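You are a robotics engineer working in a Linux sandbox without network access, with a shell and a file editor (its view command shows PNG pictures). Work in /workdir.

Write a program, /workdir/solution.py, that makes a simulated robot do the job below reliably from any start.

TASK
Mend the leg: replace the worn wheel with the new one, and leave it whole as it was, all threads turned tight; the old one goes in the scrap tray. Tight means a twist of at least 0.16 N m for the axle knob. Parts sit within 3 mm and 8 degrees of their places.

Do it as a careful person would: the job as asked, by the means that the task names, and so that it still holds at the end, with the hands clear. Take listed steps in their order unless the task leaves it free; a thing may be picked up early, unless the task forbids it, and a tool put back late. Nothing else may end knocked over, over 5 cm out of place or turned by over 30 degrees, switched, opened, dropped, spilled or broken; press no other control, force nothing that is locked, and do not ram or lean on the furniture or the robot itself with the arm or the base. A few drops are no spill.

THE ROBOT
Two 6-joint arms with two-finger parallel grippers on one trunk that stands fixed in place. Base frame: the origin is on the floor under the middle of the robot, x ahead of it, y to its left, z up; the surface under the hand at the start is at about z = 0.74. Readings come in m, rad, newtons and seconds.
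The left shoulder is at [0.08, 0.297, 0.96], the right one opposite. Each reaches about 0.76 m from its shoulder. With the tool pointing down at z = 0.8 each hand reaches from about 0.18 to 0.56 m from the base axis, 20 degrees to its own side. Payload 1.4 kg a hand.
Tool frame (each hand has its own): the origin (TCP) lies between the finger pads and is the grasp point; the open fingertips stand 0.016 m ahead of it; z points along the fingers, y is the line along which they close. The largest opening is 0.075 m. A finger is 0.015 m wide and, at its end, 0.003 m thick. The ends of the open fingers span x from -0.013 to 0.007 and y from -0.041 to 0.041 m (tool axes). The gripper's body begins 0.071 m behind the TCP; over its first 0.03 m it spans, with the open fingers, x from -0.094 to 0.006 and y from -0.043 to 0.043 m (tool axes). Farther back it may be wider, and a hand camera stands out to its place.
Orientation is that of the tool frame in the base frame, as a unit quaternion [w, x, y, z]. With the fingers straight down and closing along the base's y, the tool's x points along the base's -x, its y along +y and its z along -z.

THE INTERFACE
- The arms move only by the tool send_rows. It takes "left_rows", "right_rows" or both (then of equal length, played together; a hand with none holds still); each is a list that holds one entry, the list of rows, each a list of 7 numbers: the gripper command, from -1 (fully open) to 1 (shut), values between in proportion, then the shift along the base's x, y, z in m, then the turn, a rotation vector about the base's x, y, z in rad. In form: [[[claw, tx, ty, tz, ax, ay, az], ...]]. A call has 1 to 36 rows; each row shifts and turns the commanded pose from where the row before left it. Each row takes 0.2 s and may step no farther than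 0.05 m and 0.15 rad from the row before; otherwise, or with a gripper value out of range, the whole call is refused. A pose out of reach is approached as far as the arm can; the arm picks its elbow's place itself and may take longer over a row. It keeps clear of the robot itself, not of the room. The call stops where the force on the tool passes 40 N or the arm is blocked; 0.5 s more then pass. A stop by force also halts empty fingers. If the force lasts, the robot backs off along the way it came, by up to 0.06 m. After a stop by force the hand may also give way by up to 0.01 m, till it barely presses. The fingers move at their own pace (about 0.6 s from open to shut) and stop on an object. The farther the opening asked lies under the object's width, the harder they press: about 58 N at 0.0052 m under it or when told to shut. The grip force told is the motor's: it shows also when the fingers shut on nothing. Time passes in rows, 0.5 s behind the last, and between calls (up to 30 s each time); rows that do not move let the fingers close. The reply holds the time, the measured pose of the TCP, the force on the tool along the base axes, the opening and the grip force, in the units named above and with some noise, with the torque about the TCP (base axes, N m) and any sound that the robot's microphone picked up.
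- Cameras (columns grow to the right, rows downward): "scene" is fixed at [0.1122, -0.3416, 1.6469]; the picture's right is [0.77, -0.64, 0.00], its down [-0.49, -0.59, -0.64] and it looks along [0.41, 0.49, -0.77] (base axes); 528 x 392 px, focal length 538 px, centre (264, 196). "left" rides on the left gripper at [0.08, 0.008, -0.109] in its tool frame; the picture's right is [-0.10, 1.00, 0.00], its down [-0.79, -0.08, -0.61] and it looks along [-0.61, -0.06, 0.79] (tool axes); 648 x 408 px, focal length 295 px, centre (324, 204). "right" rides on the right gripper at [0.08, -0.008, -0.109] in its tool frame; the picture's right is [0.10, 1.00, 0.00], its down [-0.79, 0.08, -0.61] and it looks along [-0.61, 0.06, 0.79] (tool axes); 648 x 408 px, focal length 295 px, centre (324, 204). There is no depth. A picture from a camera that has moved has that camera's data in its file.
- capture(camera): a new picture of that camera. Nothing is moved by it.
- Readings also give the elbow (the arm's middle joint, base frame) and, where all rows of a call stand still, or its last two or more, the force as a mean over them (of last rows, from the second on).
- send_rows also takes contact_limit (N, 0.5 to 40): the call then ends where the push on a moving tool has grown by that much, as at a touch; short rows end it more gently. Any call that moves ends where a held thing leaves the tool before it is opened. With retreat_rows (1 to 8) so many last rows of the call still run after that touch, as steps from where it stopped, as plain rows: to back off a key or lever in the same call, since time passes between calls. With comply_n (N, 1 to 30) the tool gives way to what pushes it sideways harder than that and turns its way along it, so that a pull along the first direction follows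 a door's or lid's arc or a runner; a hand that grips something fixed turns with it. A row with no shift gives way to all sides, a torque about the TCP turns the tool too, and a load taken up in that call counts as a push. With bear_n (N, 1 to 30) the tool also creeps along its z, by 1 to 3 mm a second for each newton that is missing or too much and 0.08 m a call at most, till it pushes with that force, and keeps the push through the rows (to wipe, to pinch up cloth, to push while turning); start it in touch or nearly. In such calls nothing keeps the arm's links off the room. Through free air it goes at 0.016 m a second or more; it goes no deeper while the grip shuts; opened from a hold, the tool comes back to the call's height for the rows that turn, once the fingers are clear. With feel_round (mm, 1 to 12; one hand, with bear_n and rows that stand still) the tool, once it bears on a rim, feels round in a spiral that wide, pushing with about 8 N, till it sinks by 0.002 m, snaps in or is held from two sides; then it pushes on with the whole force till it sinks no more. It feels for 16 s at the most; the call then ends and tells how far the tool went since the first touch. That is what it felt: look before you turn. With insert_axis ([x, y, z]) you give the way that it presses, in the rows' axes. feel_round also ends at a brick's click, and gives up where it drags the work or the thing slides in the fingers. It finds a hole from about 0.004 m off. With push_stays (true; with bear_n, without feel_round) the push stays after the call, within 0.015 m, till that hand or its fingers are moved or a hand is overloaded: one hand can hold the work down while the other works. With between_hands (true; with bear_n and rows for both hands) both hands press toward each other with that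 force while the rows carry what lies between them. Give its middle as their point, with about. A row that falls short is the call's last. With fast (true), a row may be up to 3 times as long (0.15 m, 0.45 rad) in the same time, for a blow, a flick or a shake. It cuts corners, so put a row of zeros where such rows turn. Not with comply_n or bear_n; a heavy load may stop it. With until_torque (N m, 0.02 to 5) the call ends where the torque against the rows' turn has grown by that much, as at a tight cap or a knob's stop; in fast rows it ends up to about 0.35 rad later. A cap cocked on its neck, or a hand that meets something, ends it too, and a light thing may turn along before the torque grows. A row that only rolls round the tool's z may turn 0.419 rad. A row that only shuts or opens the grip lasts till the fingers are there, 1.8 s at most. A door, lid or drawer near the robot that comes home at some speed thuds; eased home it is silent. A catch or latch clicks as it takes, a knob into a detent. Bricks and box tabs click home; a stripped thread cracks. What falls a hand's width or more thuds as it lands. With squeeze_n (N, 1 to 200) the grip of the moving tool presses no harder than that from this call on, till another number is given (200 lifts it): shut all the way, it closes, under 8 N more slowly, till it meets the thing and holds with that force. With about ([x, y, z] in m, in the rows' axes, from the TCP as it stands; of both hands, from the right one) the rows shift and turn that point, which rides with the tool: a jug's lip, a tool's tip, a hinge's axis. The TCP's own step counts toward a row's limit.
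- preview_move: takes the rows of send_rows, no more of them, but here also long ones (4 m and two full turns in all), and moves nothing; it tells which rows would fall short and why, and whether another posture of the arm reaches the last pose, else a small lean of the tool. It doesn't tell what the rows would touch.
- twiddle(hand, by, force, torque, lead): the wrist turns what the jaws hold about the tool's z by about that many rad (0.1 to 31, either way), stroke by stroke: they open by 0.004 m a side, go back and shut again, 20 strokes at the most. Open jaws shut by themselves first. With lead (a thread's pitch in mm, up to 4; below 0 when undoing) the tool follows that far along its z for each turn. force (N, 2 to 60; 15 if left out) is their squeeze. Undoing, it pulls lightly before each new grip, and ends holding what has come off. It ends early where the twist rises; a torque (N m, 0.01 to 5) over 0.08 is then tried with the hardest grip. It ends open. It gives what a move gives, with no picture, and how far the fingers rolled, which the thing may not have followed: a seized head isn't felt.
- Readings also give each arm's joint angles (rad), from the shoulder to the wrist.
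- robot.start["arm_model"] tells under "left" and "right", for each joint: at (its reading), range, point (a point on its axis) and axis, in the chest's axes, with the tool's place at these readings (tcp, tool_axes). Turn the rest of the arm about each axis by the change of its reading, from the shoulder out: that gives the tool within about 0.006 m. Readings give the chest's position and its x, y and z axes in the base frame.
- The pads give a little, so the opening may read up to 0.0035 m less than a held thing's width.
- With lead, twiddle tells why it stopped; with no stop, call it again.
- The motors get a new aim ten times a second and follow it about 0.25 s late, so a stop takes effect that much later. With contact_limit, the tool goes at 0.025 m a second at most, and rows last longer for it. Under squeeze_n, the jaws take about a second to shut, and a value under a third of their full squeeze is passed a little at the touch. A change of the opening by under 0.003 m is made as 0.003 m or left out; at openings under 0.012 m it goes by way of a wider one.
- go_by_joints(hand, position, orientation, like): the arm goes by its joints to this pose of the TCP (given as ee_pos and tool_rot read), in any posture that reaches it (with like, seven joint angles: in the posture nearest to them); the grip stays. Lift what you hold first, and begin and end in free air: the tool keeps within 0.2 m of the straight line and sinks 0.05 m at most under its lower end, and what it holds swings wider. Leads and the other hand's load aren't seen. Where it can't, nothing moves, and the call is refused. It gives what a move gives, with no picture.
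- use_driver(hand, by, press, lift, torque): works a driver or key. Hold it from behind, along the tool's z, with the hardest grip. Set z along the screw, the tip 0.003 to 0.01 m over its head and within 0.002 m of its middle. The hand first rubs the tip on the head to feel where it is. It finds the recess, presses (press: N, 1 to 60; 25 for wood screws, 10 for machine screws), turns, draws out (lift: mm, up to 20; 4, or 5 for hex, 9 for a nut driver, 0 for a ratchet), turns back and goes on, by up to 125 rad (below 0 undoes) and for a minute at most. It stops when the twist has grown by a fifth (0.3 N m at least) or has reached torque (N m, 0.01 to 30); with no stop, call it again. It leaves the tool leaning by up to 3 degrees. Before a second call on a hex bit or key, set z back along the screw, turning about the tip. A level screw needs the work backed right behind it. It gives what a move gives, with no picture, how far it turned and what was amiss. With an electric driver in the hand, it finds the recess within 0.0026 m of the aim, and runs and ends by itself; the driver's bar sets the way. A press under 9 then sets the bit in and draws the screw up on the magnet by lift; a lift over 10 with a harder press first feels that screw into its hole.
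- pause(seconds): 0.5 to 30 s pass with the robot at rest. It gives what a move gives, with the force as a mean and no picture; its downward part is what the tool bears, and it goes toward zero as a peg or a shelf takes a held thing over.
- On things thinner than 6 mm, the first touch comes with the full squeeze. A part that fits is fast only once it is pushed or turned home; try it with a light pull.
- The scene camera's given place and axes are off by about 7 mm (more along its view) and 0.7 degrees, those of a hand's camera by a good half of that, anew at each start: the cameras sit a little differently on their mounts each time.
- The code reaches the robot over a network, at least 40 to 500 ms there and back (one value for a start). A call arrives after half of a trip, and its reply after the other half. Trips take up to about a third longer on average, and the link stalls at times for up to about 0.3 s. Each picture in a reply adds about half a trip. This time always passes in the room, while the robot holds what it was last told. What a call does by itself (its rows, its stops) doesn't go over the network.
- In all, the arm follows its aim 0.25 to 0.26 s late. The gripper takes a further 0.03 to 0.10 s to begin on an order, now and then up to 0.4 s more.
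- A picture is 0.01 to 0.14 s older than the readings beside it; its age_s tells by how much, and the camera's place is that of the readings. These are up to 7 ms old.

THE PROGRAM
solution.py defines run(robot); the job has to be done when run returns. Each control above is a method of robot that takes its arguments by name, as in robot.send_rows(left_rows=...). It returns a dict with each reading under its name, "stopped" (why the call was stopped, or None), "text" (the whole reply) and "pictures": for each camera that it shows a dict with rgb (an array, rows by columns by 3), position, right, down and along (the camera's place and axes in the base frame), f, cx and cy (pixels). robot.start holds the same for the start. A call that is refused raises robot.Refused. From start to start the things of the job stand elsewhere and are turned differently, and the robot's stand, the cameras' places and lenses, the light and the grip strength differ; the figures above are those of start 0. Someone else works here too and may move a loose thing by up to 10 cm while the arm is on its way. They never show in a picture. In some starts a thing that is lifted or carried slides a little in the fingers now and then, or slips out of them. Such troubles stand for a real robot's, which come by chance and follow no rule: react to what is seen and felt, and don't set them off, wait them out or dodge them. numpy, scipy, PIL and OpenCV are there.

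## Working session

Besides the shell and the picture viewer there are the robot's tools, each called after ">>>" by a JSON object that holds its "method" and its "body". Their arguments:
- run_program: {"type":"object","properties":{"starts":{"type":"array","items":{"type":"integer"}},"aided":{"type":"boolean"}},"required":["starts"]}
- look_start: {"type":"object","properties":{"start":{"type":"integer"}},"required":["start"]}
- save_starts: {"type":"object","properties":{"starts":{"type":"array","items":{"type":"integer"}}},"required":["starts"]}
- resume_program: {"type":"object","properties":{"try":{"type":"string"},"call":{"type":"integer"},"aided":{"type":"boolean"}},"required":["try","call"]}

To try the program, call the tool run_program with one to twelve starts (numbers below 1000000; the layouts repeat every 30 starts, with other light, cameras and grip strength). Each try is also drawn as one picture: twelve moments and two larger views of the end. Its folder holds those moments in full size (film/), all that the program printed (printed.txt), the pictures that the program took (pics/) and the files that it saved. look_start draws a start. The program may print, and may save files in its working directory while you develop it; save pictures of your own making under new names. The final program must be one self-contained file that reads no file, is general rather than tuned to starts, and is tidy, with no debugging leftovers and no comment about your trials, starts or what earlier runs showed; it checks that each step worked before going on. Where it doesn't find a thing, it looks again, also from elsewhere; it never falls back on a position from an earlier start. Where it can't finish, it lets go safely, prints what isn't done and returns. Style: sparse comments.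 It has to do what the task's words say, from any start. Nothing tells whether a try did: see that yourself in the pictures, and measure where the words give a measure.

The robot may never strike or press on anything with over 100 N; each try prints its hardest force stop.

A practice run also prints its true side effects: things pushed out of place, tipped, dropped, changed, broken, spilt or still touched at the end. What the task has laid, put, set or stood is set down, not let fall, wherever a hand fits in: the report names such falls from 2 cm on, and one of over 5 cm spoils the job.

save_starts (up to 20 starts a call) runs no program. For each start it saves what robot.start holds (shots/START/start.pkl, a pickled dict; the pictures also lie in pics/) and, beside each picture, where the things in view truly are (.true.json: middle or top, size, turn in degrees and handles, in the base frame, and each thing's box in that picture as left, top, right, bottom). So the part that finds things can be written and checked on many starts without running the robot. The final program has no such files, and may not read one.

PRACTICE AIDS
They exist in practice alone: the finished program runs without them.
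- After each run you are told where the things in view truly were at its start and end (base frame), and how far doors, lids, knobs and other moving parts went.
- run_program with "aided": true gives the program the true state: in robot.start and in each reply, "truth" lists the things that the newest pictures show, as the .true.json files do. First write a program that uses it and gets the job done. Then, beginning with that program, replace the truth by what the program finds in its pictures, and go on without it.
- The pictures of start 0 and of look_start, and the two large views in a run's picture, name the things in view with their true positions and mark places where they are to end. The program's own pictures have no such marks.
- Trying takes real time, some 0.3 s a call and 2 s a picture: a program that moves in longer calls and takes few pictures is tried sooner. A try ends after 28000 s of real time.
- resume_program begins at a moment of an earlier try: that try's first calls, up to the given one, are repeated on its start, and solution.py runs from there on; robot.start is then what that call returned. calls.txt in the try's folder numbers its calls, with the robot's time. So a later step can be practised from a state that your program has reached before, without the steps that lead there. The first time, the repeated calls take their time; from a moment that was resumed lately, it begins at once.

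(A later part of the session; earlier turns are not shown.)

View /tmp/m.jpg

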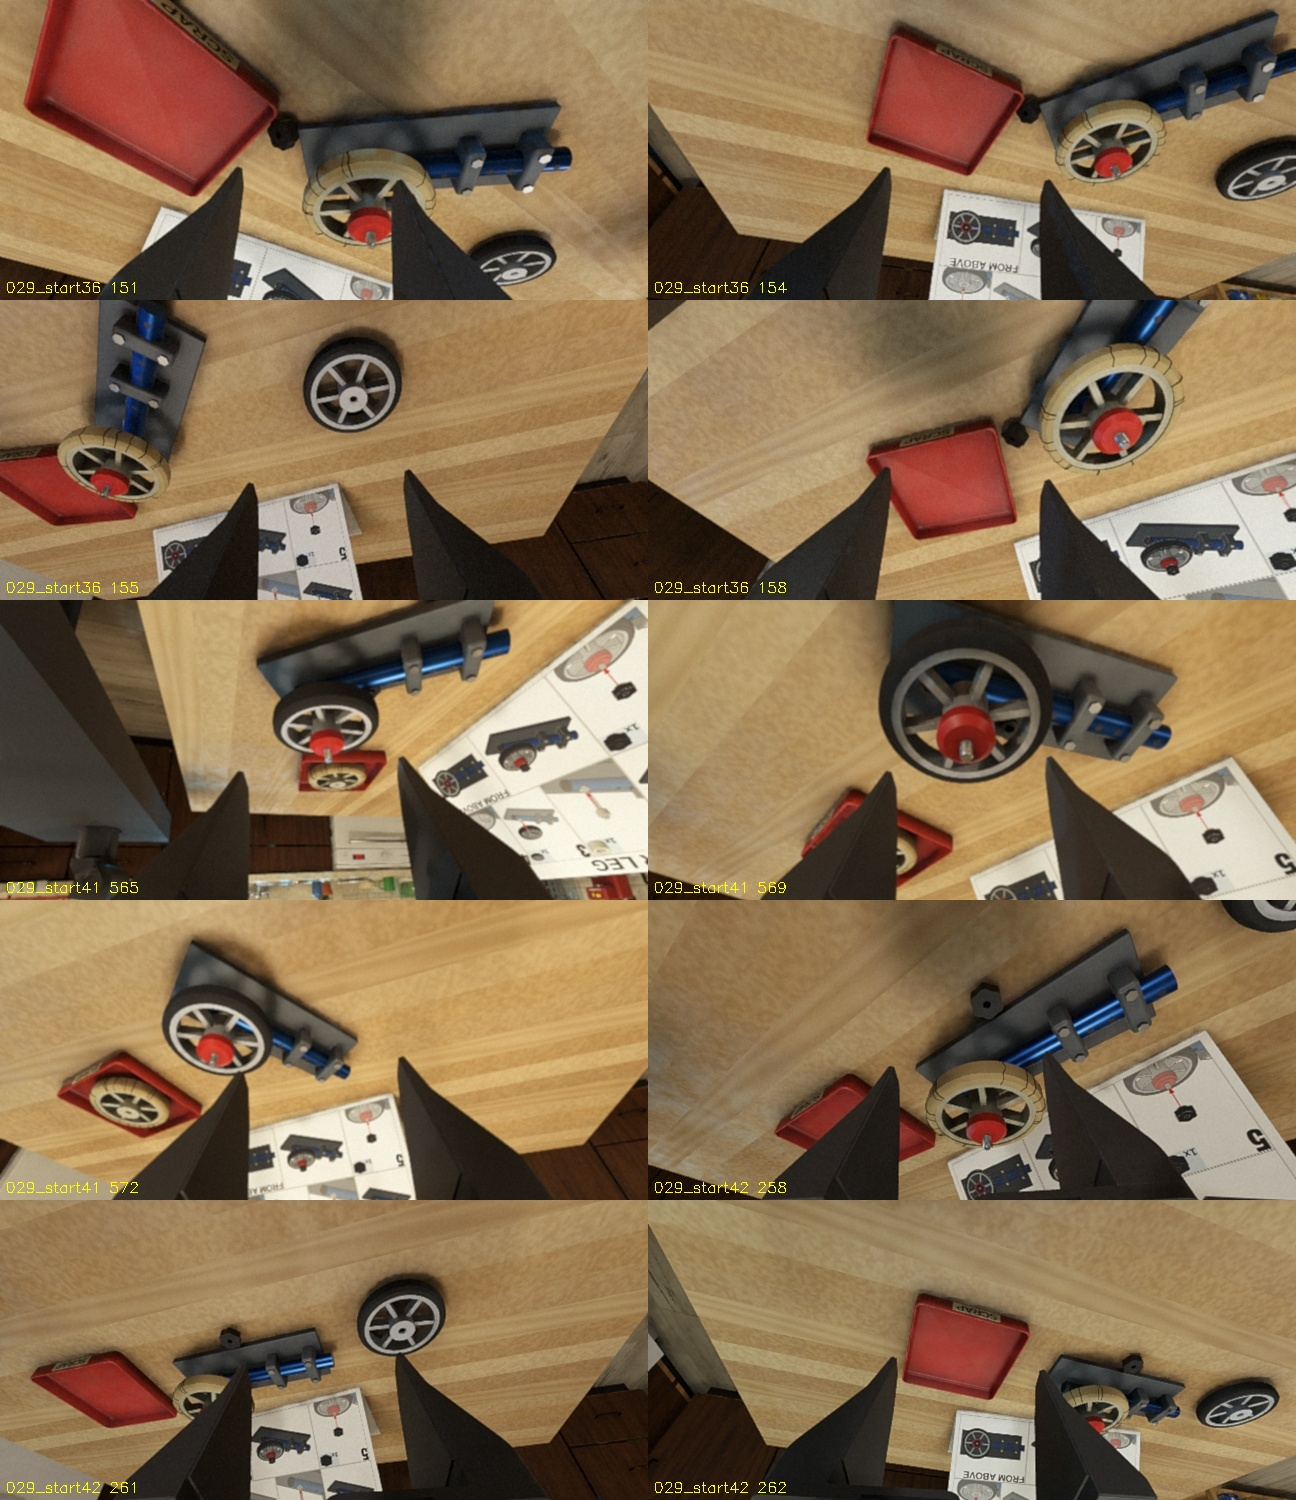

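```bash
cd /workdir && ls && wc -l p*.py && cat mk.sh && cat p7_job.py
```

```text
__pycache__
ba.py
cov.py
crop.py
dev.py
dim.pkl
dim0.py
dim1.0.pkl
dim1.5.pkl
draw.py
e1.pkl
e2.pkl
ed.py
err.py
err2.py
err3.py
err4.py
extra.py
extra_drop.py
fing.pkl
fing.py
fing2.py
fingO.pkl
kc.py
kin.py
kinpart.py
kt.py
mk.sh
mod0.py
mont.py
off.py
old
p1_geom.py
p2_shapes.py
p3_view.py
p4_world.py
p5_arm.py
p6_eyes.py
p7_job.py
pics
pics.py
runs
scan.py
shots
show.py
sn.py
solution.py
start0
t1.py
top.py
tr.py
v
vis0.py
vt.py
vt2.py
vt3.py
vt4.py
x1.py
xlib.py
  152 p1_geom.py
  191 p2_shapes.py
  157 p3_view.py
  167 p4_world.py
  154 p5_arm.py
  157 p6_eyes.py
  506 p7_job.py
   11 pics.py
 1495 total
#!/bin/bash
# ./mk.sh            -> final solution.py ; ./mk.sh dev [folder calls] -> with hooks
cd /workdir
cat p1_geom.py p2_shapes.py p3_view.py p4_world.py p5_arm.py p6_eyes.py p7_job.py > solution.py
if [ "$1" = dev ]; then
  if [ -n "$2" ]; then sed "s/^REPLAY = None/REPLAY = ('$2', $3)/" dev.py >> solution.py; else cat dev.py >> solution.py; fi
fi
python -m py_compile solution.py && wc -l solution.py
# ---------------------------------------------------------------- the job

LOOKOUTS = [((.30, .25, 1.), -10, 15), ((.30, .15, .96), 30, 5), ((.35, .35, .96), -45, 5), ((.40, .15, .96), 45, 5)]
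TIGHT = .38  # N m as read; the knob's end stop comes before that


class Job:
    def __init__(self, robot):
        self.world = World(robot.start)
        self.arms = {hand: Arm(robot, self.world, hand) for hand in SIDE}
        self.eyes = Eyes(robot, self.world, self.arms)
        self.tilt = self.swing = self.searched = 0

    # ------------------------------------------------------------ places and poses

    def on_axle(self, height):
        return apply(self.world.where('leg'), (0, 0, height))

    def in_tray(self):
        return apply(self.world.where('tray'), (0, 0, TRAY_FLOOR))

    def threaded(self, name):
        return self.world.parent[name] == 'leg'

    def height(self, name):
        return self.world.where(name, 'leg')[2, 3]

    def off_axle(self, name):
        return np.hypot(*self.world.where(name, 'leg')[:2, 3])

    def other(self, arm):
        return next(a for a in self.arms.values() if a is not arm)

    def plan(self, name, *places):
        """Picks the arm and the least tilt that hold a part where it is and at these places.

        `swing` is how far the hand may turn the knob to either side of its outward direction.
        """
        places = [self.world.where(name)[:3, 3], *places]
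        arms = sorted(self.arms.values(), key=lambda arm: -arm.side * np.mean(places, 0)[1])
        for elbow, self.swing, steepest in ((42, 66, 18), (42, 36, 44), (15, 36, 44)):
            for self.tilt, arm in product(range(8, steepest + 1, 2), arms):
                poses = []
                for x, y, z in places:
                    azimuth, stroke = arm.outward((x, y, z)), self.swing * (name == 'knob' and z > TABLE + .1)
                    poses += [tool_pose((x, y, z + PARTS[name].low - .01), azimuth + k * stroke, self.tilt) for k in (-1, 1)]
                    poses.append(tool_pose((x, y, TABLE + .19), azimuth, self.tilt))
                if self.world.reaches(arm.hand, poses, elbow):
                    return arm

    def grip_toward(self, arm, name, swing=0.):
        """A grip on an upright part, swung from the arm's outward direction. The knob is held by two flats."""
        T = self.world.where(name)
        yaw = arm.outward(T[:3, 3]) + swing - heading(T)
        return grip_on(name, yaw - wrap(yaw, 60) * (name == 'knob'), self.tilt)

    def grip_tilt(self, arm):
        return tilt_of(inv(self.world.offset[arm.holds]))

    def askew(self, arm):
        """By how much the held part must lean for the hand to put it down."""
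        tilt = self.grip_tilt(arm)
        return 0 if -33 < tilt < 48 else tilt - 30 * np.sign(tilt)

    def carry_pose(self, arm, point, azimuth=None):
        """The tool's pose that holds its part as upright as it can, just over point."""
        part, grip, pitch = PARTS[arm.holds], inv(self.world.offset[arm.holds]), self.askew(arm)
        azimuth = arm.outward(point) if azimuth is None else azimuth
        lift = abs(part.radius * np.sin(np.radians(pitch))) + abs(part.middle * np.cos(np.radians(pitch)))
        return shift(*point) @ shift(z=lift) @ turn(azimuth, pitch) @ shift(z=-part.middle) @ turn(-heading(grip)) @ grip

    def crowd(self, name):
        """Points on everything but this part."""
        points = [self.on_axle(height) for height in np.arange(.06, AXLE_TIP, .01)]
        for other in self.eyes.known - {name}:
            shape = self.eyes.shapes[other]
            points.append(apply(self.world.where(other), np.r_[shape.points, shape.patch.inside]))
        return np.vstack(points)

    def clearance(self, name, poses):
        """How far the open hand keeps from the other things as it comes down to each pose."""
        hand = gripper_shape(PARTS[name].width + .022)
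        hand.solid(CAMERA_BOX)
        crowd = np.vstack([self.crowd(name) - (0, 0, depth) for depth in (0, .03, .06)])
        return np.array([hand.distance(apply(inv(T), crowd)) for T in poses])

    def free_spot(self, arm, shunned):
        """A place on the table, and an azimuth, at which neither the held part nor the hand comes near anything."""
        name, table = arm.holds, self.on_axle(0)[2]
        options = grid(np.arange(.28, .49, .02), np.arange(-.1, .37, .02) * arm.side, [table], (-30, 0, 30))
        crowd = np.vstack([self.crowd(name), self.on_axle(0) + ring(.065, 0, 24), *shunned])
        beside = cdist(options[:, :2], crowd[:, :2]).min(1) - PARTS[name].radius - .02
        spots, swings, beside = options[beside > 0, :3], options[beside > 0, 3], beside[beside > 0]
        azimuths = [arm.outward(spot) + swing for spot, swing in zip(spots, swings)]
        poses = [self.carry_pose(arm, spot, azimuth) for spot, azimuth in zip(spots, azimuths)]
        room = np.minimum(beside, self.clearance(name, poses))
        detour = np.linalg.norm(spots[:, :2] - (.38, .1 * arm.side), axis=1) + np.abs(swings) / 600
        for i in np.argsort(.08 * detour - np.minimum(room, .04)):
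            if room[i] > 0 and arm.can_reach(shift(z=.15) @ poses[i], shift(z=-.02) @ poses[i]):
                return spots[i], azimuths[i]
        raise Failure(f'there is no room for the {name}')

    def free_grips(self, arm, name):
        """Grips by which the hand can get at a loose part, the best first."""
        T, options = self.world.where(name), []
        outward = arm.outward(T[:3, 3])
        yaws = np.arange(0, 360, 30) if name == 'knob' else np.arange(0, 360, 15) + outward - heading(T)
        for yaw, tilt in product(yaws, (self.tilt, -8, 10, 25, 40, *range(48, 313, 6))):
            grip = grip_on(name, yaw, wrap(tilt, 360))
            goal = T @ grip
            swing = abs(wrap(heading(goal) - outward, 360))
            if lean(goal) > 135.5 and swing < 95 and (tilt < 75 or 'wheel' not in name):
                room, elbow = self.clearance(name, [goal])[0], self.world.joints_for(arm.hand, goal)[0][2]
                cost = (abs(wrap(tilt - self.tilt, 360)) + swing / 10 + 100 * abs(goal[2, 1]) + 30 * max(.7 - elbow, 0)
                        + (name == 'knob') * (yaw % 60) - 1e3 * min(room, 10 * room, .025))
                options.append((cost, grip))
        for _, grip in sorted(options, key=lambda option: option[0]):
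            if arm.can_reach(shift(z=.07) @ T @ grip, T @ grip):
                yield grip

    def meetings(self, giver, taker):
        """Poses of the held part in mid-air, and grips by which the other hand can take it there from its top."""
        held, options = inv(self.world.offset[giver.holds]), []
        for yaw, roll, side, tilt in product((75, 90, 105, 120), range(0, 360, 30), (-90, 90), (10, 30)):
            T = shift(.38, 0, 1.1) @ turn(yaw * taker.side, 90) @ turn(roll - heading(held))
            grip = grip_on(giver.holds, heading(held) + side, tilt)
            if (leeway := self.world.leeway(giver.hand, T @ held)) > 0:
                options.append((min(leeway, self.world.leeway(taker.hand, T @ grip)), T, grip))
        for _, T, grip in sorted(options, key=lambda option: -option[0])[:8]:
            if giver.can_reach(T @ held) and taker.can_reach(T @ shift(z=.07) @ grip, T @ grip):
                yield T, grip

    # ------------------------------------------------------------ looking

    def withdraw(self, arm, lookout=0):
        (x, y, z), azimuth, tilt = LOOKOUTS[lookout]
        arm.travel(tool_pose((x, y * arm.side, z), azimuth * arm.side, tilt))

    def watch(self, arm):
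        """Brings a hand's camera to where it sees the axle from its own side."""
        tip = self.on_axle(AXLE_TIP)
        arm.open()
        for swing, distance in ((35, .17), (20, .19), (0, .22)):
            azimuth = arm.outward(tip) - swing * arm.side
            goal = tool_pose(tip + apply(turn(azimuth), (-distance, 0, .09)), azimuth, 35)
            if self.world.reaches(arm.hand, [goal], 30):
                return arm.travel(goal)

    def check(self, names, *arms):
        """Takes pictures and tells whether all these things are about where they were."""
        seen = set()
        for arm in arms:
            view = self.eyes.look(arm)
            seen |= {name for name in names if self.eyes.see(view, name) or name == arm.holds and self.eyes.see(view, name, 3)}
        return len(seen) == len(names)

    def inspect(self, arm, name, point):
        """Looks for a part from close above a point."""
        self.eyes.known.discard(name)
        for tilt in (10, 25, 40, -8):
            goal = arm.aloft(tool_pose((*point[:2], TABLE + .03), arm.outward(point), tilt) @ shift(z=-.12))
            if arm.can_reach(goal):
                arm.travel(goal)
                return self.eyes.spot(self.eyes.look(arm), name, 50 if 'wheel' in name else 24)
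        return False

    def locate(self, name, *arms, closely=False):
        """Looks for a thing from one lookout after another. A close search goes on where the last one ended."""
        for lookout, arm in product(np.roll(range(len(LOOKOUTS)), -self.searched * closely), arms):
            self.searched += closely and arm is arms[0]
            self.withdraw(arm, lookout)
            view = self.eyes.look(arm)
            found = self.eyes.see(view, name) or self.eyes.spot(view, name)
            if found and closely:
                found = self.inspect(arm, name, self.world.where(name)[:3, 3])
            self.withdraw(arm)
            if found:
                return
        raise Failure(f'the {name} is not to be seen')

    def survey(self):
        left, right = self.arms.values()
        for arm in (left, right):
            arm.open()
            for lookout in range(len(LOOKOUTS)):
                self.withdraw(arm, lookout)
                if self.eyes.calibrate(self.eyes.look(arm)):
                    break
            self.withdraw(arm)
        self.locate('leg', left, right)
        self.locate('leg', right, left)
        self.locate('new wheel', left, right)
        self.locate('tray', right, left)

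    def refind(self, arm, name):
        """Finds a part that is not where it should be, on the axle or anywhere else."""
        parent, point, seat = self.world.parent[name], self.world.where(name)[:3, 3], PARTS[name].seat
        self.eyes.known.discard(name)
        arm.open()
        arm.fly(arm.aloft(arm.at))
        self.withdraw(self.other(arm))
        if self.off_axle(name) < .04:
            self.watch(arm)
            if parent == 'leg' and not self.check(['leg'], arm):
                self.locate('leg', arm, self.other(arm))
                self.watch(arm)
            self.eyes.thread(name, (seat + AXLE_TIP) / 2, 0, 18, 300 * (AXLE_TIP - seat))
            if self.check([name], arm):
                return
        if parent not in SIDE or not self.inspect(arm, name, point):
            self.eyes.known.discard(name)
            self.locate(name, arm, self.other(arm), closely=True)

    # ------------------------------------------------------------ taking

    def approach(self, arm, name, grip):
        """Brings the open fingers round a part, with a look at each stage, and tells whether they got there."""
        names = ['leg', name] if self.threaded(name) else [name]

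        def over(height):
            T = self.world.where(name)
            return (T @ shift(z=height) if self.world.parent[name] in SIDE else shift(z=height) @ T) @ grip
        arm.open(PARTS[name].width + .022)
        for height in (.07, .03):
            for _ in range(3):
                arm.travel(over(height))
                if not self.check(names, arm):
                    raise Lost
                if arm.off(over(height)) < height / 4:
                    break
            else:
                return False
        return arm.fly(over(0), contact_limit=9) and self.check(names, arm) and arm.settle(over(0), .0015)

    def clasp(self, arm, name, squeeze=None):
        arm.shut(squeeze or PARTS[name].squeeze)
        return abs(arm.opening - PARTS[name].width) < .004

    def grasp(self, arm, name):
        grips = (self.grip_toward(arm, name) for _ in range(3)) if self.threaded(name) else self.free_grips(arm, name)
        for grip in islice(grips, 3):
            if self.approach(arm, name, grip) and self.clasp(arm, name):
                return
        raise Lost

    def draw_up(self, arm):
        """Lifts the held part off the axle, never pulling hard enough to lift the leg."""
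        for _ in range(5):
            arm.fly(self.carry_pose(arm, self.on_axle(AXLE_TIP + .022), heading(arm.at)), contact_limit=10)
            self.check(['leg', arm.holds], arm)
            if self.height(arm.holds) > AXLE_TIP + .004:
                return
        raise Failure(f'the {arm.holds} sticks on the axle')

    def take(self, arm, name):
        threaded = self.threaded(name)
        if threaded and name == 'knob':
            self.unscrew(arm)
        else:
            self.grasp(arm, name)
        arm.holds = name
        self.eyes.hand_over(name, arm.hand)
        if threaded:
            self.draw_up(arm)
        else:
            arm.fly(shift(z=.035) @ arm.at)

    def turn_over(self, giver):
        """Passes a part that is held upside down to the other hand, and returns the arm that then has it."""
        name, taker = giver.holds, self.other(giver)
        for T, grip in islice(self.meetings(giver, taker), 3):
            giver.travel(T @ inv(self.world.offset[name]))
            self.check([name], giver)
            with suppress(Lost):
                if self.approach(taker, name, grip) and self.clasp(taker, name):
                    self.eyes.hand_over(name, taker.hand)
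                    giver.open()
                    taker.holds = name
                    giver.fly(giver.at @ shift(z=-.06))
                    self.withdraw(giver)
                    return taker
            taker.open()
            taker.fly(taker.at @ shift(z=-.05))
            self.withdraw(taker)
        return giver

    # ------------------------------------------------------------ putting

    def let_go(self, arm, name):
        arm.open(PARTS[name].width + .022)
        arm.fly(shift(z=.05) @ arm.at)

    def set_down(self, arm, support='table'):
        name, shunned = arm.holds, []

        def over(height):
            return self.carry_pose(arm, point + (0, 0, height), azimuth)
        for _ in range(5):
            floor = TRAY_FLOOR if support == 'tray' else 0
            point, azimuth = (self.in_tray(), None) if floor else self.free_spot(arm, shunned)
            if not self.world.reaches(arm.hand, [over(0), over(.1)]):
                support = 'table'
                continue
            if floor:
                arm.travel(arm.aloft(over(0)))
                if not self.check(['tray'], arm):
                    self.locate('tray', self.other(arm), arm)
                point = self.in_tray()
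            arm.travel(over(.045))
            self.check([name], arm)
            arm.fly(over(.012), contact_limit=9)
            borne = arm.sink(over(-.012))
            self.check([name], arm)
            if borne and arm.at[2, 3] < over(.007)[2, 3]:
                tipped = self.askew(arm)
                if not tipped:
                    self.eyes.lay(name, support, floor)
                self.let_go(arm, name)
                if tipped or not self.check([name], arm):
                    raise Lost
                return
            arm.fly(arm.aloft(arm.at))
            shunned.append(point)
            self.locate('tray', self.other(arm), arm)
        raise Failure(f'the {name} finds no rest')

    def mount(self, arm):
        """Slides the held part down the axle; the other hand's camera helps to aim."""
        name, helper, rest = arm.holds, self.other(arm), rest_height(arm.holds)

        def over(height):
            return self.carry_pose(arm, self.on_axle(height))

        def compare():
            return self.check(['leg', name], arm, helper)
        for _ in range(4):
            if not self.world.reaches(arm.hand, [over(AXLE_TIP + .028), over(rest)], 28):
                break
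            arm.travel(over(AXLE_TIP + .028))
            self.watch(helper)
            if not compare():
                self.locate('leg', helper)
                continue
            arm.travel(over(AXLE_TIP + .022))
            arm.sink(over(AXLE_TIP + .009), steer=True)
            compare()
            if not arm.sink(over(AXLE_TIP - .003), steer=True):
                arm.sink(over(rest - .012))
            for _ in range(5):
                if self.height(name) < rest + .003 or not arm.wiggle(over(self.height(name))):
                    break
                arm.sink(over(rest - .012))
            compare()
            if self.height(name) < rest + .002:
                self.eyes.thread(name, rest, heading(self.world.where(name, 'leg')), 3)
                self.let_go(arm, name)
                return self.withdraw(helper)
            self.draw_up(arm)
        self.withdraw(helper)
        self.set_down(arm)

    # ------------------------------------------------------------ the knob

    def arc(self, start, angle, rise=0.):
        """Poses of the tool as it turns about the axle."""
        axle, n = shift(*self.on_axle(0)), int(abs(angle) / 8) + 1
        return [shift(z=rise * k / n) @ axle @ turn(angle * k / n) @ inv(axle) @ start for k in range(1, n + 1)]

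    def room_to_turn(self, arm, sense):
        return self.swing - sense * wrap(heading(arm.at) - arm.outward(self.on_axle(0)), 360)

    def regrip(self, arm, sense):
        """Opens, swings back round the knob and takes it by two flats again."""
        arm.open(.048)
        if self.check(['leg', 'knob'], arm):
            goal = self.world.where('knob') @ self.grip_toward(arm, 'knob', -sense * (self.swing - 30))
            arm.fly(*self.arc(arm.at, wrap(heading(goal) - heading(arm.at), 360))[:-1], goal)
            if arm.settle(goal, .002) and self.clasp(arm, 'knob', 55 if sense > 0 else None):
                return
        self.grasp(arm, 'knob')

    def twist(self, arm, angle, push=0., **options):
        """Turns the knob and tells whether the hand went all the way."""
        before = arm.at
        done = arm.go(*self.arc(shift(z=-push) @ before, angle, PITCH * angle / 360), **options)
        self.eyes.screw(wrap(heading(arm.at) - heading(before), 360))
        return done

    def unscrew(self, arm):
        self.grasp(arm, 'knob')
        for _ in range(60):
            self.twist(arm, self.room_to_turn(arm, 1))
            if self.height('knob') > THREAD_TOP - .0008:
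                before = arm.at
                arm.go(shift(z=.012) @ before, pace=.2)
                rise = arm.at[2, 3] - before[2, 3]
                if rise > .0035:
                    return self.world.move('knob', shift(z=rise))
                arm.go(before)
            self.regrip(arm, 1)
        raise Failure('the knob does not come off')

    def nip_up(self, arm):
        """Turns on in small steps and tells whether the twist got high enough."""
        start, angle, torques = arm.at, 0, [0]
        while min(torques[-2:]) < TIGHT and self.room_to_turn(arm, -1) > 0 and angle > -3 * self.swing:
            angle -= 2
            arm.go(self.arc(start, angle)[-1])
            torques.append(arm.torque)
        self.eyes.screw(wrap(heading(arm.at) - heading(start), 360))
        return min(torques[-2:]) >= TIGHT

    def screw_down(self, arm):
        """Turns the knob till it is tight, and tells whether it then sits on the cover."""
        self.grasp(arm, 'knob')
        for _ in range(55):
            if not self.twist(arm, -self.room_to_turn(arm, -1), .003, until_torque=.2) and self.nip_up(arm):
                self.let_go(arm, 'knob')
                return self.check(['leg', 'knob'], arm) and self.height('knob') < PARTS['knob'].seat + .0015
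            self.regrip(arm, -1)
        self.let_go(arm, 'knob')
        return False

    # ------------------------------------------------------------ steps

    def carry(self, name, support):
        """Brings a part to the table, the tray or the leg, by way of the table where one arm can't do it all."""
        for _ in range(8):
            target = apply(self.world.where(support), (0, 0, rest_height(name) if support == 'leg' else 0))
            direct = support != 'table' and self.plan(name, target)
            arm = direct or self.plan(name)
            if not arm:
                raise Failure(f'the {name} is out of reach')
            self.withdraw(self.other(arm))
            try:
                self.take(arm, name)
                if abs(self.grip_tilt(arm)) > 110:
                    arm = self.turn_over(arm)
                    self.set_down(arm)
                elif not direct or self.askew(arm):
                    self.set_down(arm)
                elif support == 'leg':
                    self.mount(arm)
                else:
                    self.set_down(arm, support)
                if self.world.parent[name] == support:
                    return
            except Lost:
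                self.refind(arm, name)
        raise Failure(f'the {name} does not get to the {support}')

    def tighten(self):
        for _ in range(4):
            if not self.threaded('knob'):
                self.carry('knob', 'leg')
            arm = self.plan('knob')
            if not arm:
                raise Failure('the knob is out of reach')
            self.withdraw(self.other(arm))
            try:
                if self.screw_down(arm):
                    return
                self.carry('knob', 'table')
            except Lost:
                self.refind(arm, 'knob')
        raise Failure('the knob does not get tight')

    def review(self):
        left, right = self.arms.values()
        for name in ('tray', 'worn wheel'):
            self.locate(name, right, left)
        if np.abs(self.world.where('worn wheel', 'tray')[:2, 3]).max() > .035:
            self.carry('worn wheel', 'tray')

    def finish(self):
        """Sets down whatever is held and takes the hands away."""
        for arm in self.arms.values():
            with suppress(Failure):
                if arm.holds and (self.off_axle(arm.holds) > .01 or self.height(arm.holds) > AXLE_TIP):
                    self.set_down(arm)
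            if arm.holds:
                name, arm.holds = arm.holds, None
                arm.sink(shift(z=TABLE - arm.at[2, 3]) @ arm.at)
                self.let_go(arm, name)
            arm.open()
            self.withdraw(arm)


def run(robot):
    job = Job(robot)
    steps = [('find the parts', job.survey),
             ('take the knob off', job.carry, 'knob', 'table'),
             ('take the cover off', job.carry, 'cover', 'table'),
             ('put the worn wheel in the scrap tray', job.carry, 'worn wheel', 'tray'),
             ('put the new wheel on', job.carry, 'new wheel', 'leg'),
             ('put the cover back', job.carry, 'cover', 'leg'),
             ('screw the knob on tight', job.tighten),
             ('make sure that the worn wheel is still in the tray', job.review)]
    try:
        while steps:
            _, action, *arguments = steps[0]
            action(*arguments)
            steps.pop(0)
    except (Failure, robot.Refused) as trouble:
        print(f'Stopped: {trouble}. Not done: ' + ', '.join(step[0] for step in steps) + '.')
    job.finish()
```

```bash
cd /workdir && cat p1_geom.py p2_shapes.py p3_view.py
```

```text
"""Replaces the worn wheel of a rollator leg.

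Outlines of the parts are fitted to the hand cameras' pictures. A Kalman filter joins these fits
with the arms' readings, and so learns both where things are and how the readings err.
Lengths are in metres and angles in degrees; a twist is [rotation vector in rad, shift].
"""
from collections import namedtuple
from contextlib import suppress
from itertools import islice, product

import cv2
import numpy as np
from scipy.linalg import block_diag
from scipy.spatial import ConvexHull
from scipy.spatial.distance import cdist
from scipy.spatial.transform import Rotation

TABLE = .74
TRAY_FLOOR = .004
AXLE_TIP = .126
THREAD_TOP = .1195
PITCH = .00125
FULL_OPENING = .075
SIDE = {'left': 1, 'right': -1}

# Heights count from a part's underside: `low` is how far down the fingers may reach.
Part = namedtuple('Part', 'radius width middle low seat squeeze')
WHEEL = Part(.062, .032, .02, .029, .057, 55)
PARTS = {'knob': Part(.016, .030, .0125, .005, .112, 30), 'cover': Part(.020, .038, .005, .001, .097, 30),
         'worn wheel': WHEEL, 'new wheel': WHEEL}


class Failure(Exception):
    pass


class Lost(Failure):
    """A part is not where it was thought to be, or no longer in the fingers."""


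def rest_height(name):
    """Where a part comes to rest when it is slid down the axle."""
    return THREAD_TOP if name == 'knob' else PARTS[name].seat


# ---------------------------------------------------------------- geometry

def pose(R=np.eye(3), p=(0, 0, 0)):
    T = np.eye(4)
    T[:3, :3], T[:3, 3] = R, p
    return T


def rotation(vector):
    return cv2.Rodrigues(np.array(vector, float))[0]


def rotvec(R):
    return Rotation.from_matrix(R[:3, :3]).as_rotvec()


def shift(x=0., y=0., z=0.):
    return pose(p=(x, y, z))


def turn(yaw=0., pitch=0.):
    return pose(rotation((0, 0, np.radians(yaw))) @ rotation((0, np.radians(pitch), 0)))


def inv(T):
    return pose(T[:3, :3].T, -T[:3, :3].T @ T[:3, 3])


def apply(T, points):
    return np.asarray(points) @ T[:3, :3].T + T[:3, 3]


def expo(twist):
    return pose(rotation(twist[:3]), twist[3:])


def loga(T):
    return np.r_[rotvec(T), T[:3, 3]]


def nudged(T, twist):
    """T moved about its own origin by a twist in its parent's axes."""
    return pose(rotation(twist[:3]) @ T[:3, :3], T[:3, 3] + twist[3:])


def gap(goal, T):
    """The twist that nudges T to goal."""
    return np.r_[rotvec(goal[:3, :3] @ T[:3, :3].T), goal[:3, 3] - T[:3, 3]]


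def own_axes(T):
    return block_diag(T[:3, :3].T, T[:3, :3].T)


def adjoint(T):
    A = own_axes(T).T
    A[3:, :3] = np.cross(T[:3, 3], T[:3, :3].T).T
    return A


def spread(degrees, mm):
    return np.diag(np.r_[np.radians(degrees) * np.ones(3), np.multiply(mm, 1e-3) * np.ones(3)] ** 2)


def heading(T):
    return np.degrees(np.arctan2(-T[0, 1], T[1, 1]))


def lean(T):
    return np.degrees(np.arccos(np.clip(T[2, 2], -1, 1)))


def upright(T):
    """T turned about its origin, by the shortest way, till its z points up."""
    axis = np.cross(T[:3, 2], (0, 0, 1))
    return nudged(T, np.r_[axis * np.radians(lean(T)) / (np.linalg.norm(axis) + 1e-12), 0, 0, 0])


def wrap(angle, period):
    return (angle + period / 2) % period - period / 2


def tool_pose(point, azimuth, tilt):
    """Fingertips at point, closing level, and tilted from straight down toward azimuth."""
    return shift(*point) @ turn(azimuth, 180 - tilt) @ shift(-.001, 0, -.016)


def tilt_of(T):
    return wrap(180 - np.degrees(np.arctan2(-T[2, 0], T[2, 2])), 360)


def grip_on(name, yaw, tilt):
    """The tool's pose in a part's frame: from above as deep as can be, or else just past its middle."""
    if abs(tilt) < 45 or 'wheel' in name:
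        return tool_pose((0, 0, PARTS[name].low + .006 * np.sin(np.radians(max(tilt, 0)))), yaw, tilt)
    return tool_pose((0, 0, PARTS[name].middle), yaw, tilt) @ shift(z=.002)


def ring(radius, z, n):
    a = np.arange(n) * 2 * np.pi / n
    return np.c_[radius * np.cos(a), radius * np.sin(a), np.full(n, z)]


def grid(*axes):
    return np.stack(np.meshgrid(*axes, indexing='ij'), -1).reshape(-1, len(axes))


# ---------------------------------------------------------------- shapes

DARK, RED, GREY = (-1, 0, 0), (1, -1, 0), (-1, 0, 1)
# `mix` weighs the colour channels; it is high at the points inside and low at those around.
Patch = namedtuple('Patch', 'mix inside around')
CAMERA_BOX = grid((0, .105), (-.035, .035), (-.135, -.085))


class Shape:
    """Edges that a picture may show, convex solids that may hide them, and a patch of colour."""

    def __init__(self, period=0, patch=None):
        self.period, self.patch = period, patch
        self.points, self.tangents = np.zeros((0, 3)), np.zeros((0, 3))
        self.cones, self.solids = [], []

    def curve(self, points, tangents):
        self.points = np.r_[self.points, points]
        self.tangents = np.r_[self.tangents, tangents / np.linalg.norm(tangents, axis=1)[:, None]]

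    def line(self, a, b, n):
        along = np.subtract(b, a)
        self.curve(a + np.outer((np.arange(n) + .5) / n, along), np.tile(along, (n, 1)))

    def loop(self, points):
        self.curve(points, np.roll(points, -1, 0) - np.roll(points, 1, 0))

    def solid(self, points):
        middle = np.mean(points, 0)
        planes = np.unique(np.round(ConvexHull(points).equations, 6), axis=0)
        self.solids.append((planes, middle, np.linalg.norm(points - middle, axis=1).max()))

    def lathe(self, profile, n=0, T=np.eye(4)):
        """A solid of revolution, with n points on each side of each cone's silhouette."""
        self.solid(apply(T, np.concatenate([ring(r, z, 20) for r, z in profile])))
        self.cones += [(a, b, T, n) for a, b in zip(profile, profile[1:]) if n]

    def add(self, other, T):
        self.curve(apply(T, other.points), other.tangents @ T[:3, :3].T)
        self.cones += [(a, b, T @ F, n) for a, b, F, n in other.cones]
        self.solids += [(planes @ inv(T), apply(T, c), r) for planes, c, r in other.solids]
        return self

    def distance(self, points):
        return min((points @ planes[:, :3].T + planes[:, 3]).max(1).min() for planes, _, _ in self.solids)

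    def edges(self, eye):
        points, tangents = [self.points], [self.tangents]
        for (r0, z0), (r1, z1), T, n in self.cones:
            x, y, z = apply(inv(T), eye)
            cosine = (r0 + (r1 - r0) * (z - z0) / (z1 - z0)) / np.hypot(x, y)
            for side in (-1, 1) if abs(cosine) < 1 else ():
                a = np.arctan2(y, x) + side * np.arccos(cosine)
                foot, top = apply(T, [(r * np.cos(a), r * np.sin(a), h) for r, h in ((r0, z0), (r1, z1))])
                points.append(foot + np.outer((np.arange(n) + .5) / n, top - foot))
                tangents.append(np.tile((top - foot) / np.linalg.norm(top - foot), (n, 1)))
        return np.concatenate(points), np.concatenate(tangents)

    def hides(self, eye, points, margin):
        hidden = np.zeros(len(points), bool)
        length = np.linalg.norm(points - eye, axis=1)
        rays = (points - eye) / length[:, None]
        for planes, middle, radius in self.solids:
            miss = np.sum((middle - eye) ** 2) - (rays @ (middle - eye)) ** 2
            i = np.flatnonzero(~hidden & (miss < (radius + .004) ** 2))
            slope = rays[i] @ planes[:, :3].T + 1e-12
            cross = (margin - planes[:, 3] - planes[:, :3] @ eye) / slope
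            enter = np.where(slope < 0, cross, 0).max(1, initial=0)
            leave = np.where(slope > 0, cross, 9).min(1, initial=9)
            hidden[i] = enter < np.minimum(leave, length[i] - 3e-4)
        return hidden


def leg_shape():
    """The origin lies on the table under the axle."""
    s = Shape(360)
    s.solid(grid((-.1842, .0644), (-.0493, .0493), (0, .0144)))
    for z in (-.0003, .0144):
        for y in (-.0493, .0493):
            s.line((-.1842, y, z), (.0644, y, z), 50)
        for x in (-.1842, .0644):
            s.line((x, -.0493, z), (x, .0493, z), 24)
    tube = shift(z=.0304) @ turn(pitch=90)
    s.lathe([(.0126, -.1993), (.0126, .025)], 40, tube)
    s.loop(apply(tube, ring(.0126, -.1993, 16)))
    for x in (-.1049, -.165):
        s.solid(grid((x - .0083, x + .0083), (-.0273, .0273), (.0144, .0462)))
        for k in (-1, 1):
            s.line((x + k * .0083, -.024, .0462), (x + k * .0083, .024, .0462), 10)
            s.loop(ring(.0046, .052, 10) + (x, k * .0199, 0))
    s.lathe([(.0101, .046), (.0101, .057)], 5)
    s.loop(ring(.0101, .057, 20))
    s.lathe([(.004, .057), (.004, AXLE_TIP - .001)], 24)
    along = np.linspace(-.17, .05, 7)
    s.patch = Patch(GREY, np.r_[grid(along, (-.035, .035), [.014]), grid(along - .02, [0], [.035])],
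                    np.r_[grid(along, (-.075, .075), [0]), grid((-.22, .09), (-.04, -.02, .02, .04), [0])])
    return s


def wheel_shape(worn):
    s = Shape()
    s.lathe([(.0171, 0), (.0171, .04)], 10)
    s.loop(ring(.0171, .04, 40))
    s.loop(ring(.0171, 0, 40))
    s.loop(ring(.0058, .04, 12))
    for r, z in ((.04565, .0108), (.0513, .0114), (.0578, .0118), (.0613, .0078), (.0622, 0),
                 (.0613, -.0078), (.0578, -.0118), (.04565, -.0108)):
        s.loop(ring(r, .02 + z, 60))
    s.lathe([(.046, .0125), (.046, .0275)])
    for yaw in range(0, 360, 20):
        section = [(r, 0, .02 + k * z) for r, z in ((.0464, .0108), (.0578, .0108), (.0613, .0078)) for k in (-1, 1)]
        s.solid(np.r_[apply(turn(yaw - 1), section), apply(turn(yaw + 21), section)])
    s.patch = Patch(*(GREY, ring(.048, .03, 18)) if worn else (DARK, ring(.058, .026, 18)), ring(.084, .02, 18))
    return s


def cover_shape():
    s = Shape()
    profile = [(.01994, 0), (.01994, .00975), (.015, .015)]
    s.lathe(profile, 4)
    for r, z in profile:
        s.loop(ring(r, z, 44))
    s.loop(ring(.0045, .015, 14))
    s.patch = Patch(RED, ring(.016, .008, 10), ring(.038, .007, 14))
    return s


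def knob_shape():
    """A flat faces along y."""
    s = Shape(60)
    radius = .0152 + .00104 * np.cos(np.arange(60) * np.pi / 5)
    rims = [ring(radius, z, 60) for z in (.00605, .019)]
    for rim in rims:
        s.loop(rim)
    s.solid(np.concatenate(rims)[::10])
    for corner in rims[0][::10]:
        s.line(corner, corner + (0, 0, .013), 3)
    s.lathe([(.01, 0), (.01, .006)])
    s.loop(ring(.01, 0, 24))
    s.loop(ring(.0039, 0, 10))
    s.loop(ring(.0039, .019, 10))
    s.patch = Patch(DARK, ring(.009, .013, 10), ring(.033, .01, 14))
    return s


def tray_shape():
    s = Shape(90)
    for yaw in range(0, 360, 90):
        T = turn(yaw)
        s.solid(apply(T, grid((.082, .085), (-.08, .08), (0, .028))))
        for x, z in ((.085, .028), (.082, .028), (.085, 0), (.082, TRAY_FLOOR)):
            s.line(*apply(T, [(x, -.072, z), (x, .072, z)]), 20)
    s.solid(grid((-.082, .082), (-.082, .082), (0, TRAY_FLOOR)))
    across = (-.065, -.02, .02, .065)
    s.patch = Patch(RED, grid(across, across, [.014]),
                    np.r_[grid(across, (-.115, .115), [.014]), grid((-.115, .115), across, [.014])])
    return s


def finger_outline(opening):
    s = Shape()
    corners = np.array([(4.92, .32, 16.33), (6.45, 2.58, 15.39), (-7.28, -.34, 12.4),
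                        (6.51, 7.44, -12.18), (6.77, 24.23, -53.06), (-44.55, 1.83, -29.6)]) / 1000
    for side in (-1, 1):
        at = (corners + (0, opening / 2, 0)) * (1, side, 1)
        for a, b, n in ((0, 1, 2), (0, 2, 5), (1, 3, 14), (3, 4, 24), (2, 5, 24)):
            trim = (at[b] - at[a]) * (.25 if n == 2 else .06)
            s.line(at[a] + trim, at[b] - trim, n)
    return s


def gripper_shape(opening):
    s = Shape()
    tip = [(7, 0, 16), (7, 3, 16), (-7, 0, 13), (-7, 3, 13)]
    waist = [(7, 0, -12), (7, 8, -12), (-30, 0, -12), (-30, 8, -12)]
    root = [(7, 0, -62), (7, 28, -62), (-72, 0, -62), (-72, 28, -62)]
    for side in (-1, 1):
        for corners in (tip + waist, waist + root):
            s.solid((np.array(corners) / 1000 + (0, opening / 2, 0)) * (1, side, 1))
    s.solid(grid((-.094, .01), (-.062, .062), (-.11, -.061)))
    s.solid(grid((-.08, -.01), (-.035, .035), (-.25, -.1)))
    return s


def camera_mount(hand):
    side = SIDE[hand]
    right, along = np.array([-.097 * side, .995, 0]), np.array([-.609, -.059 * side, .791])
    axes = Rotation.from_matrix(np.c_[right, np.cross(along, right), along]).as_matrix()
    return pose(axes, (.0801, .0078 * side, -.1096))


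# ---------------------------------------------------------------- pictures

Fit = namedtuple('Fit', 'T info pull score support')
NO_FIT = Fit(None, None, None, 0., 0.)


def merit(fit):
    return fit.score * fit.support


class View:
    """One picture. A pose T here is that of a shape in the camera's frame."""

    def __init__(self, picture):
        axes = Rotation.from_matrix(np.c_[picture['right'], picture['down'], picture['along']])
        self.place = pose(axes.as_matrix(), picture['position'])
        self.focal, self.centre = picture['f'], np.array([picture['cx'], picture['cy']]) - .5
        self.rgb = cv2.GaussianBlur(np.asarray(picture['rgb'], np.float32), (0, 0), .6)
        self.size = np.array(self.rgb.shape[1::-1])
        self.dx, self.dy = (cv2.Sobel(self.rgb, -1, *order, scale=1 / 8) for order in ((1, 0), (0, 1)))
        self.level = self.rgb.mean(2) + 25
        self.distance = self.edge_distances()
        self.near, self.far = [], []

    def edge_distances(self):
        """For twelve directions, how far each pixel is from an edge that faces that way."""
        xx, yy, xy = (self.dx ** 2).sum(2), (self.dy ** 2).sum(2), (self.dx * self.dy).sum(2)
        angle, strength = np.arctan2(2 * xy, xx - yy) / 2, 2000 * np.sqrt(xx + yy) / self.level
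        gradient = [(strength * f(angle)).astype(np.int16) for f in (np.cos, np.sin)]
        edges = cv2.Canny(*gradient, 70, 140, L2gradient=True) > 0
        facing = (edges & (np.cos(2 * angle - k * np.pi / 6) > .8) for k in range(12))
        return np.array([cv2.distanceTransform((~f).astype(np.uint8), cv2.DIST_L2, 3) for f in facing]).clip(0, 99)

    def project(self, points):
        return self.focal * points[..., :2] / np.maximum(points[..., 2:], 1e-3) + self.centre

    def framed(self, pixels):
        return ((pixels > 3) & (pixels < self.size - 4)).all(-1)

    def visible(self, shape, T):
        """Edge points in sight. Solids in `near` ride with the camera, those in `far` with the shape."""
        eye = inv(T)[:3, 3]
        points, tangents = shape.edges(eye)
        i = np.flatnonzero(self.framed(self.project(apply(T, points))))
        i = i[~shape.hides(eye, points[i], -2e-4)]
        for other, F in [(s, inv(F) @ T) for s, F in self.near] + [(s, inv(F)) for s, F in self.far]:
            i = i[~other.hides(apply(F, eye), apply(F, points[i]), 5e-4)]
        i = i[np.unique(self.project(apply(T, points[i])) // 2.5, axis=0, return_index=True)[1]]
        return points[i], tangents[i]

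    def trace(self, T, points, tangents):
        pixels = self.project(apply(T, points))
        along = self.project(apply(T, points + 1e-4 * tangents)) - pixels
        along /= np.linalg.norm(along, axis=1)[:, None] + 1e-12
        return pixels, np.c_[-along[:, 1], along[:, 0]]

    def search(self, pixels, normals, reach):
        """Offset and weight of the likeliest edge along each normal."""
        steps = np.arange(-reach - 1, reach + 1.01, .5)
        at = (pixels[:, None] + steps[:, None] * normals[:, None]).astype(np.float32)
        dx, dy = (cv2.remap(d, at, None, cv2.INTER_CUBIC) for d in (self.dx, self.dy))
        nx, ny = normals.T[:, :, None, None]
        across = np.linalg.norm(dx * nx + dy * ny, axis=2)
        along = np.linalg.norm(dy * nx - dx * ny, axis=2)[:, 1:-1]
        level = cv2.remap(self.level, at, None, cv2.INTER_LINEAR)[:, 1:-1]
        a, b, c = across[:, :-2], across[:, 1:-1], across[:, 2:]
        weight = ((b > a) & (b >= c) & (along < .6 * b)) * b * b / (b * b + (.07 * level) ** 2 + 1e-6)
        offset = np.where(weight > 0, steps[1:-1] + .25 * (a - c) / np.minimum(a + c - 2 * b, -1e-9), 0)
        best = np.arange(len(pixels)), np.argmax(weight * np.exp(-.5 * (offset / (.6 * reach)) ** 2), 1)
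        return offset[best], weight[best]

    def slopes(self, T, points, normals):
        """Pixels along the normals for each unit of the shape's twist."""
        Q = apply(T, points)
        g = np.c_[normals, -(normals * Q[:, :2]).sum(1) / Q[:, 2]] * (self.focal / Q[:, 2:]) @ T[:3, :3]
        return np.c_[np.cross(points, g), g]

    def refine(self, shape, T, T0, C0):
        prior = np.linalg.inv(C0)
        for k, reach in enumerate((4, 3, 2.5, 2, 1.5)):
            if k % 2 == 0:
                points, tangents = self.visible(shape, T)
                if len(points) < 20:
                    return NO_FIT
            pixels, normals = self.trace(T, points, tangents)
            offset, weight = self.search(pixels, normals, reach)
            edge = (pixels * normals).sum(1) + offset
            for _ in range(3):
                miss = edge - (self.project(apply(T, points)) * normals).sum(1)
                J = self.slopes(T, points, normals)
                trust = weight / ((1 + (miss / (.3 * reach)) ** 2) * max(reach / 2, 1)) ** 2
                info, pull = J.T @ (J * trust[:, None]), J.T @ (trust * miss)
                last, axes = T, own_axes(inv(T0) @ T)
                stiffness = axes @ prior @ axes.T
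                T = T @ expo(np.linalg.solve(info + stiffness, pull + stiffness @ loga(inv(T) @ T0)))
        match = weight * np.exp(-.5 * (miss / .6) ** 2)
        shared = 1 + trust.sum() / 60  # neighbouring points err alike
        return Fit(last, info / shared, pull / shared, match.mean(), match.sum())

    def find(self, shape, T0, C0):
        """The best fit among the poses that are likely for mean T0 and covariance C0."""
        points, tangents = self.visible(shape, T0)
        if len(points) < 20:
            return NO_FIT
        random = np.random.default_rng(0)
        some = random.permutation(len(points))[:130]
        points, (_, normals) = points[some], self.trace(T0, points[some], tangents[some])
        facing = np.round(np.arctan2(normals[:, 1], normals[:, 0]) * 12 / np.pi).astype(int) % 12
        J, prior = self.slopes(T0, points, normals), np.linalg.inv(C0)

        def draw(C, *count):
            return random.multivariate_normal(np.zeros(6), C, count, check_valid='ignore')

        def rate(twists, blur):
            x = twists.reshape(-1, 6)
            moved = points @ Rotation.from_rotvec(-x[:, :3]).as_matrix() + x[:, None, 3:]
            u, v = np.clip(np.round(self.project(apply(T0, moved))), 0, self.size - 1).astype(int).transpose(2, 0, 1)
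            match = np.mean(1 / (1 + (self.distance[facing, v, u] / blur) ** 2), 1)
            return (match - .002 * ((x @ prior) * x).sum(1)).reshape(twists.shape[:-1])

        twists = draw(1.5 * C0, 4000)
        scores = rate(twists, 4)
        for keep, blur in ((50, 4), (30, 3), (20, 2), (12, 1.5), (8, 1)):
            twists = twists[np.argsort(-scores)[:keep], None]
            steps = draw(np.linalg.inv(2 * prior + 6 * J.T @ J / (len(J) * blur ** 2)), keep, 1800 // keep)
            twists = np.concatenate([twists, twists + steps], 1)
            scores = rate(twists, blur)
            twists, scores = twists[np.arange(keep), scores.argmax(1)], scores.max(1)
        fits = [self.refine(shape, T0 @ expo(x), T0, C0) for x in [np.zeros(6), *twists[np.argsort(-scores)[:3]]]]
        return max(fits, key=merit)

    def candidates(self, shape, table):
        """Poses on the table at which the shape's colours stand out most."""
        rays = (grid(*(np.arange(0, n, 4) for n in self.size)) - self.centre) / self.focal
        rays = np.c_[rays, np.ones(len(rays))] / 4
        hidden = np.any([s.hides(inv(F)[:3, 3], apply(inv(F), rays), .002) for s, F in self.near], 0)
        hidden = hidden.reshape(-(-self.size // 4))
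        spots = grid(np.arange(.16, .74, .007), np.arange(-.6, .6, .007), [0])
        spots = spots[self.framed(self.project(apply(table, spots)))]
        yaws = np.arange(0, shape.period, 12) if shape.period > 60 else np.zeros(1)
        scores = np.zeros((len(yaws), len(spots)))
        colour = np.log(self.rgb + 10) @ np.array(shape.patch.mix, np.float32)
        for k, yaw in enumerate(yaws):
            for sign, points in ((1, shape.patch.inside), (-1, shape.patch.around)):
                pixels = self.project(apply(table, spots)[:, None] + apply(turn(yaw), points) @ table[:3, :3].T)
                u, v = np.clip(np.round(pixels), 0, self.size - 1).astype(int).T
                seen = self.framed(pixels).T & ~hidden[u // 4, v // 4]
                mean = (colour[v, u] * seen).sum(0) / np.maximum(seen.sum(0), 1)
                scores[k] += np.where(seen.mean(0) > .5, sign * mean, -9)
        found = []
        while len(found) < 7 and scores.size and scores.max() > .15:
            k, i = np.unravel_index(scores.argmax(), scores.shape)
            found.append(shift(*spots[i]) @ turn(yaws[k]))
            scores[:, np.linalg.norm(spots - spots[i], axis=1) < .045] = 0
        return found
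```

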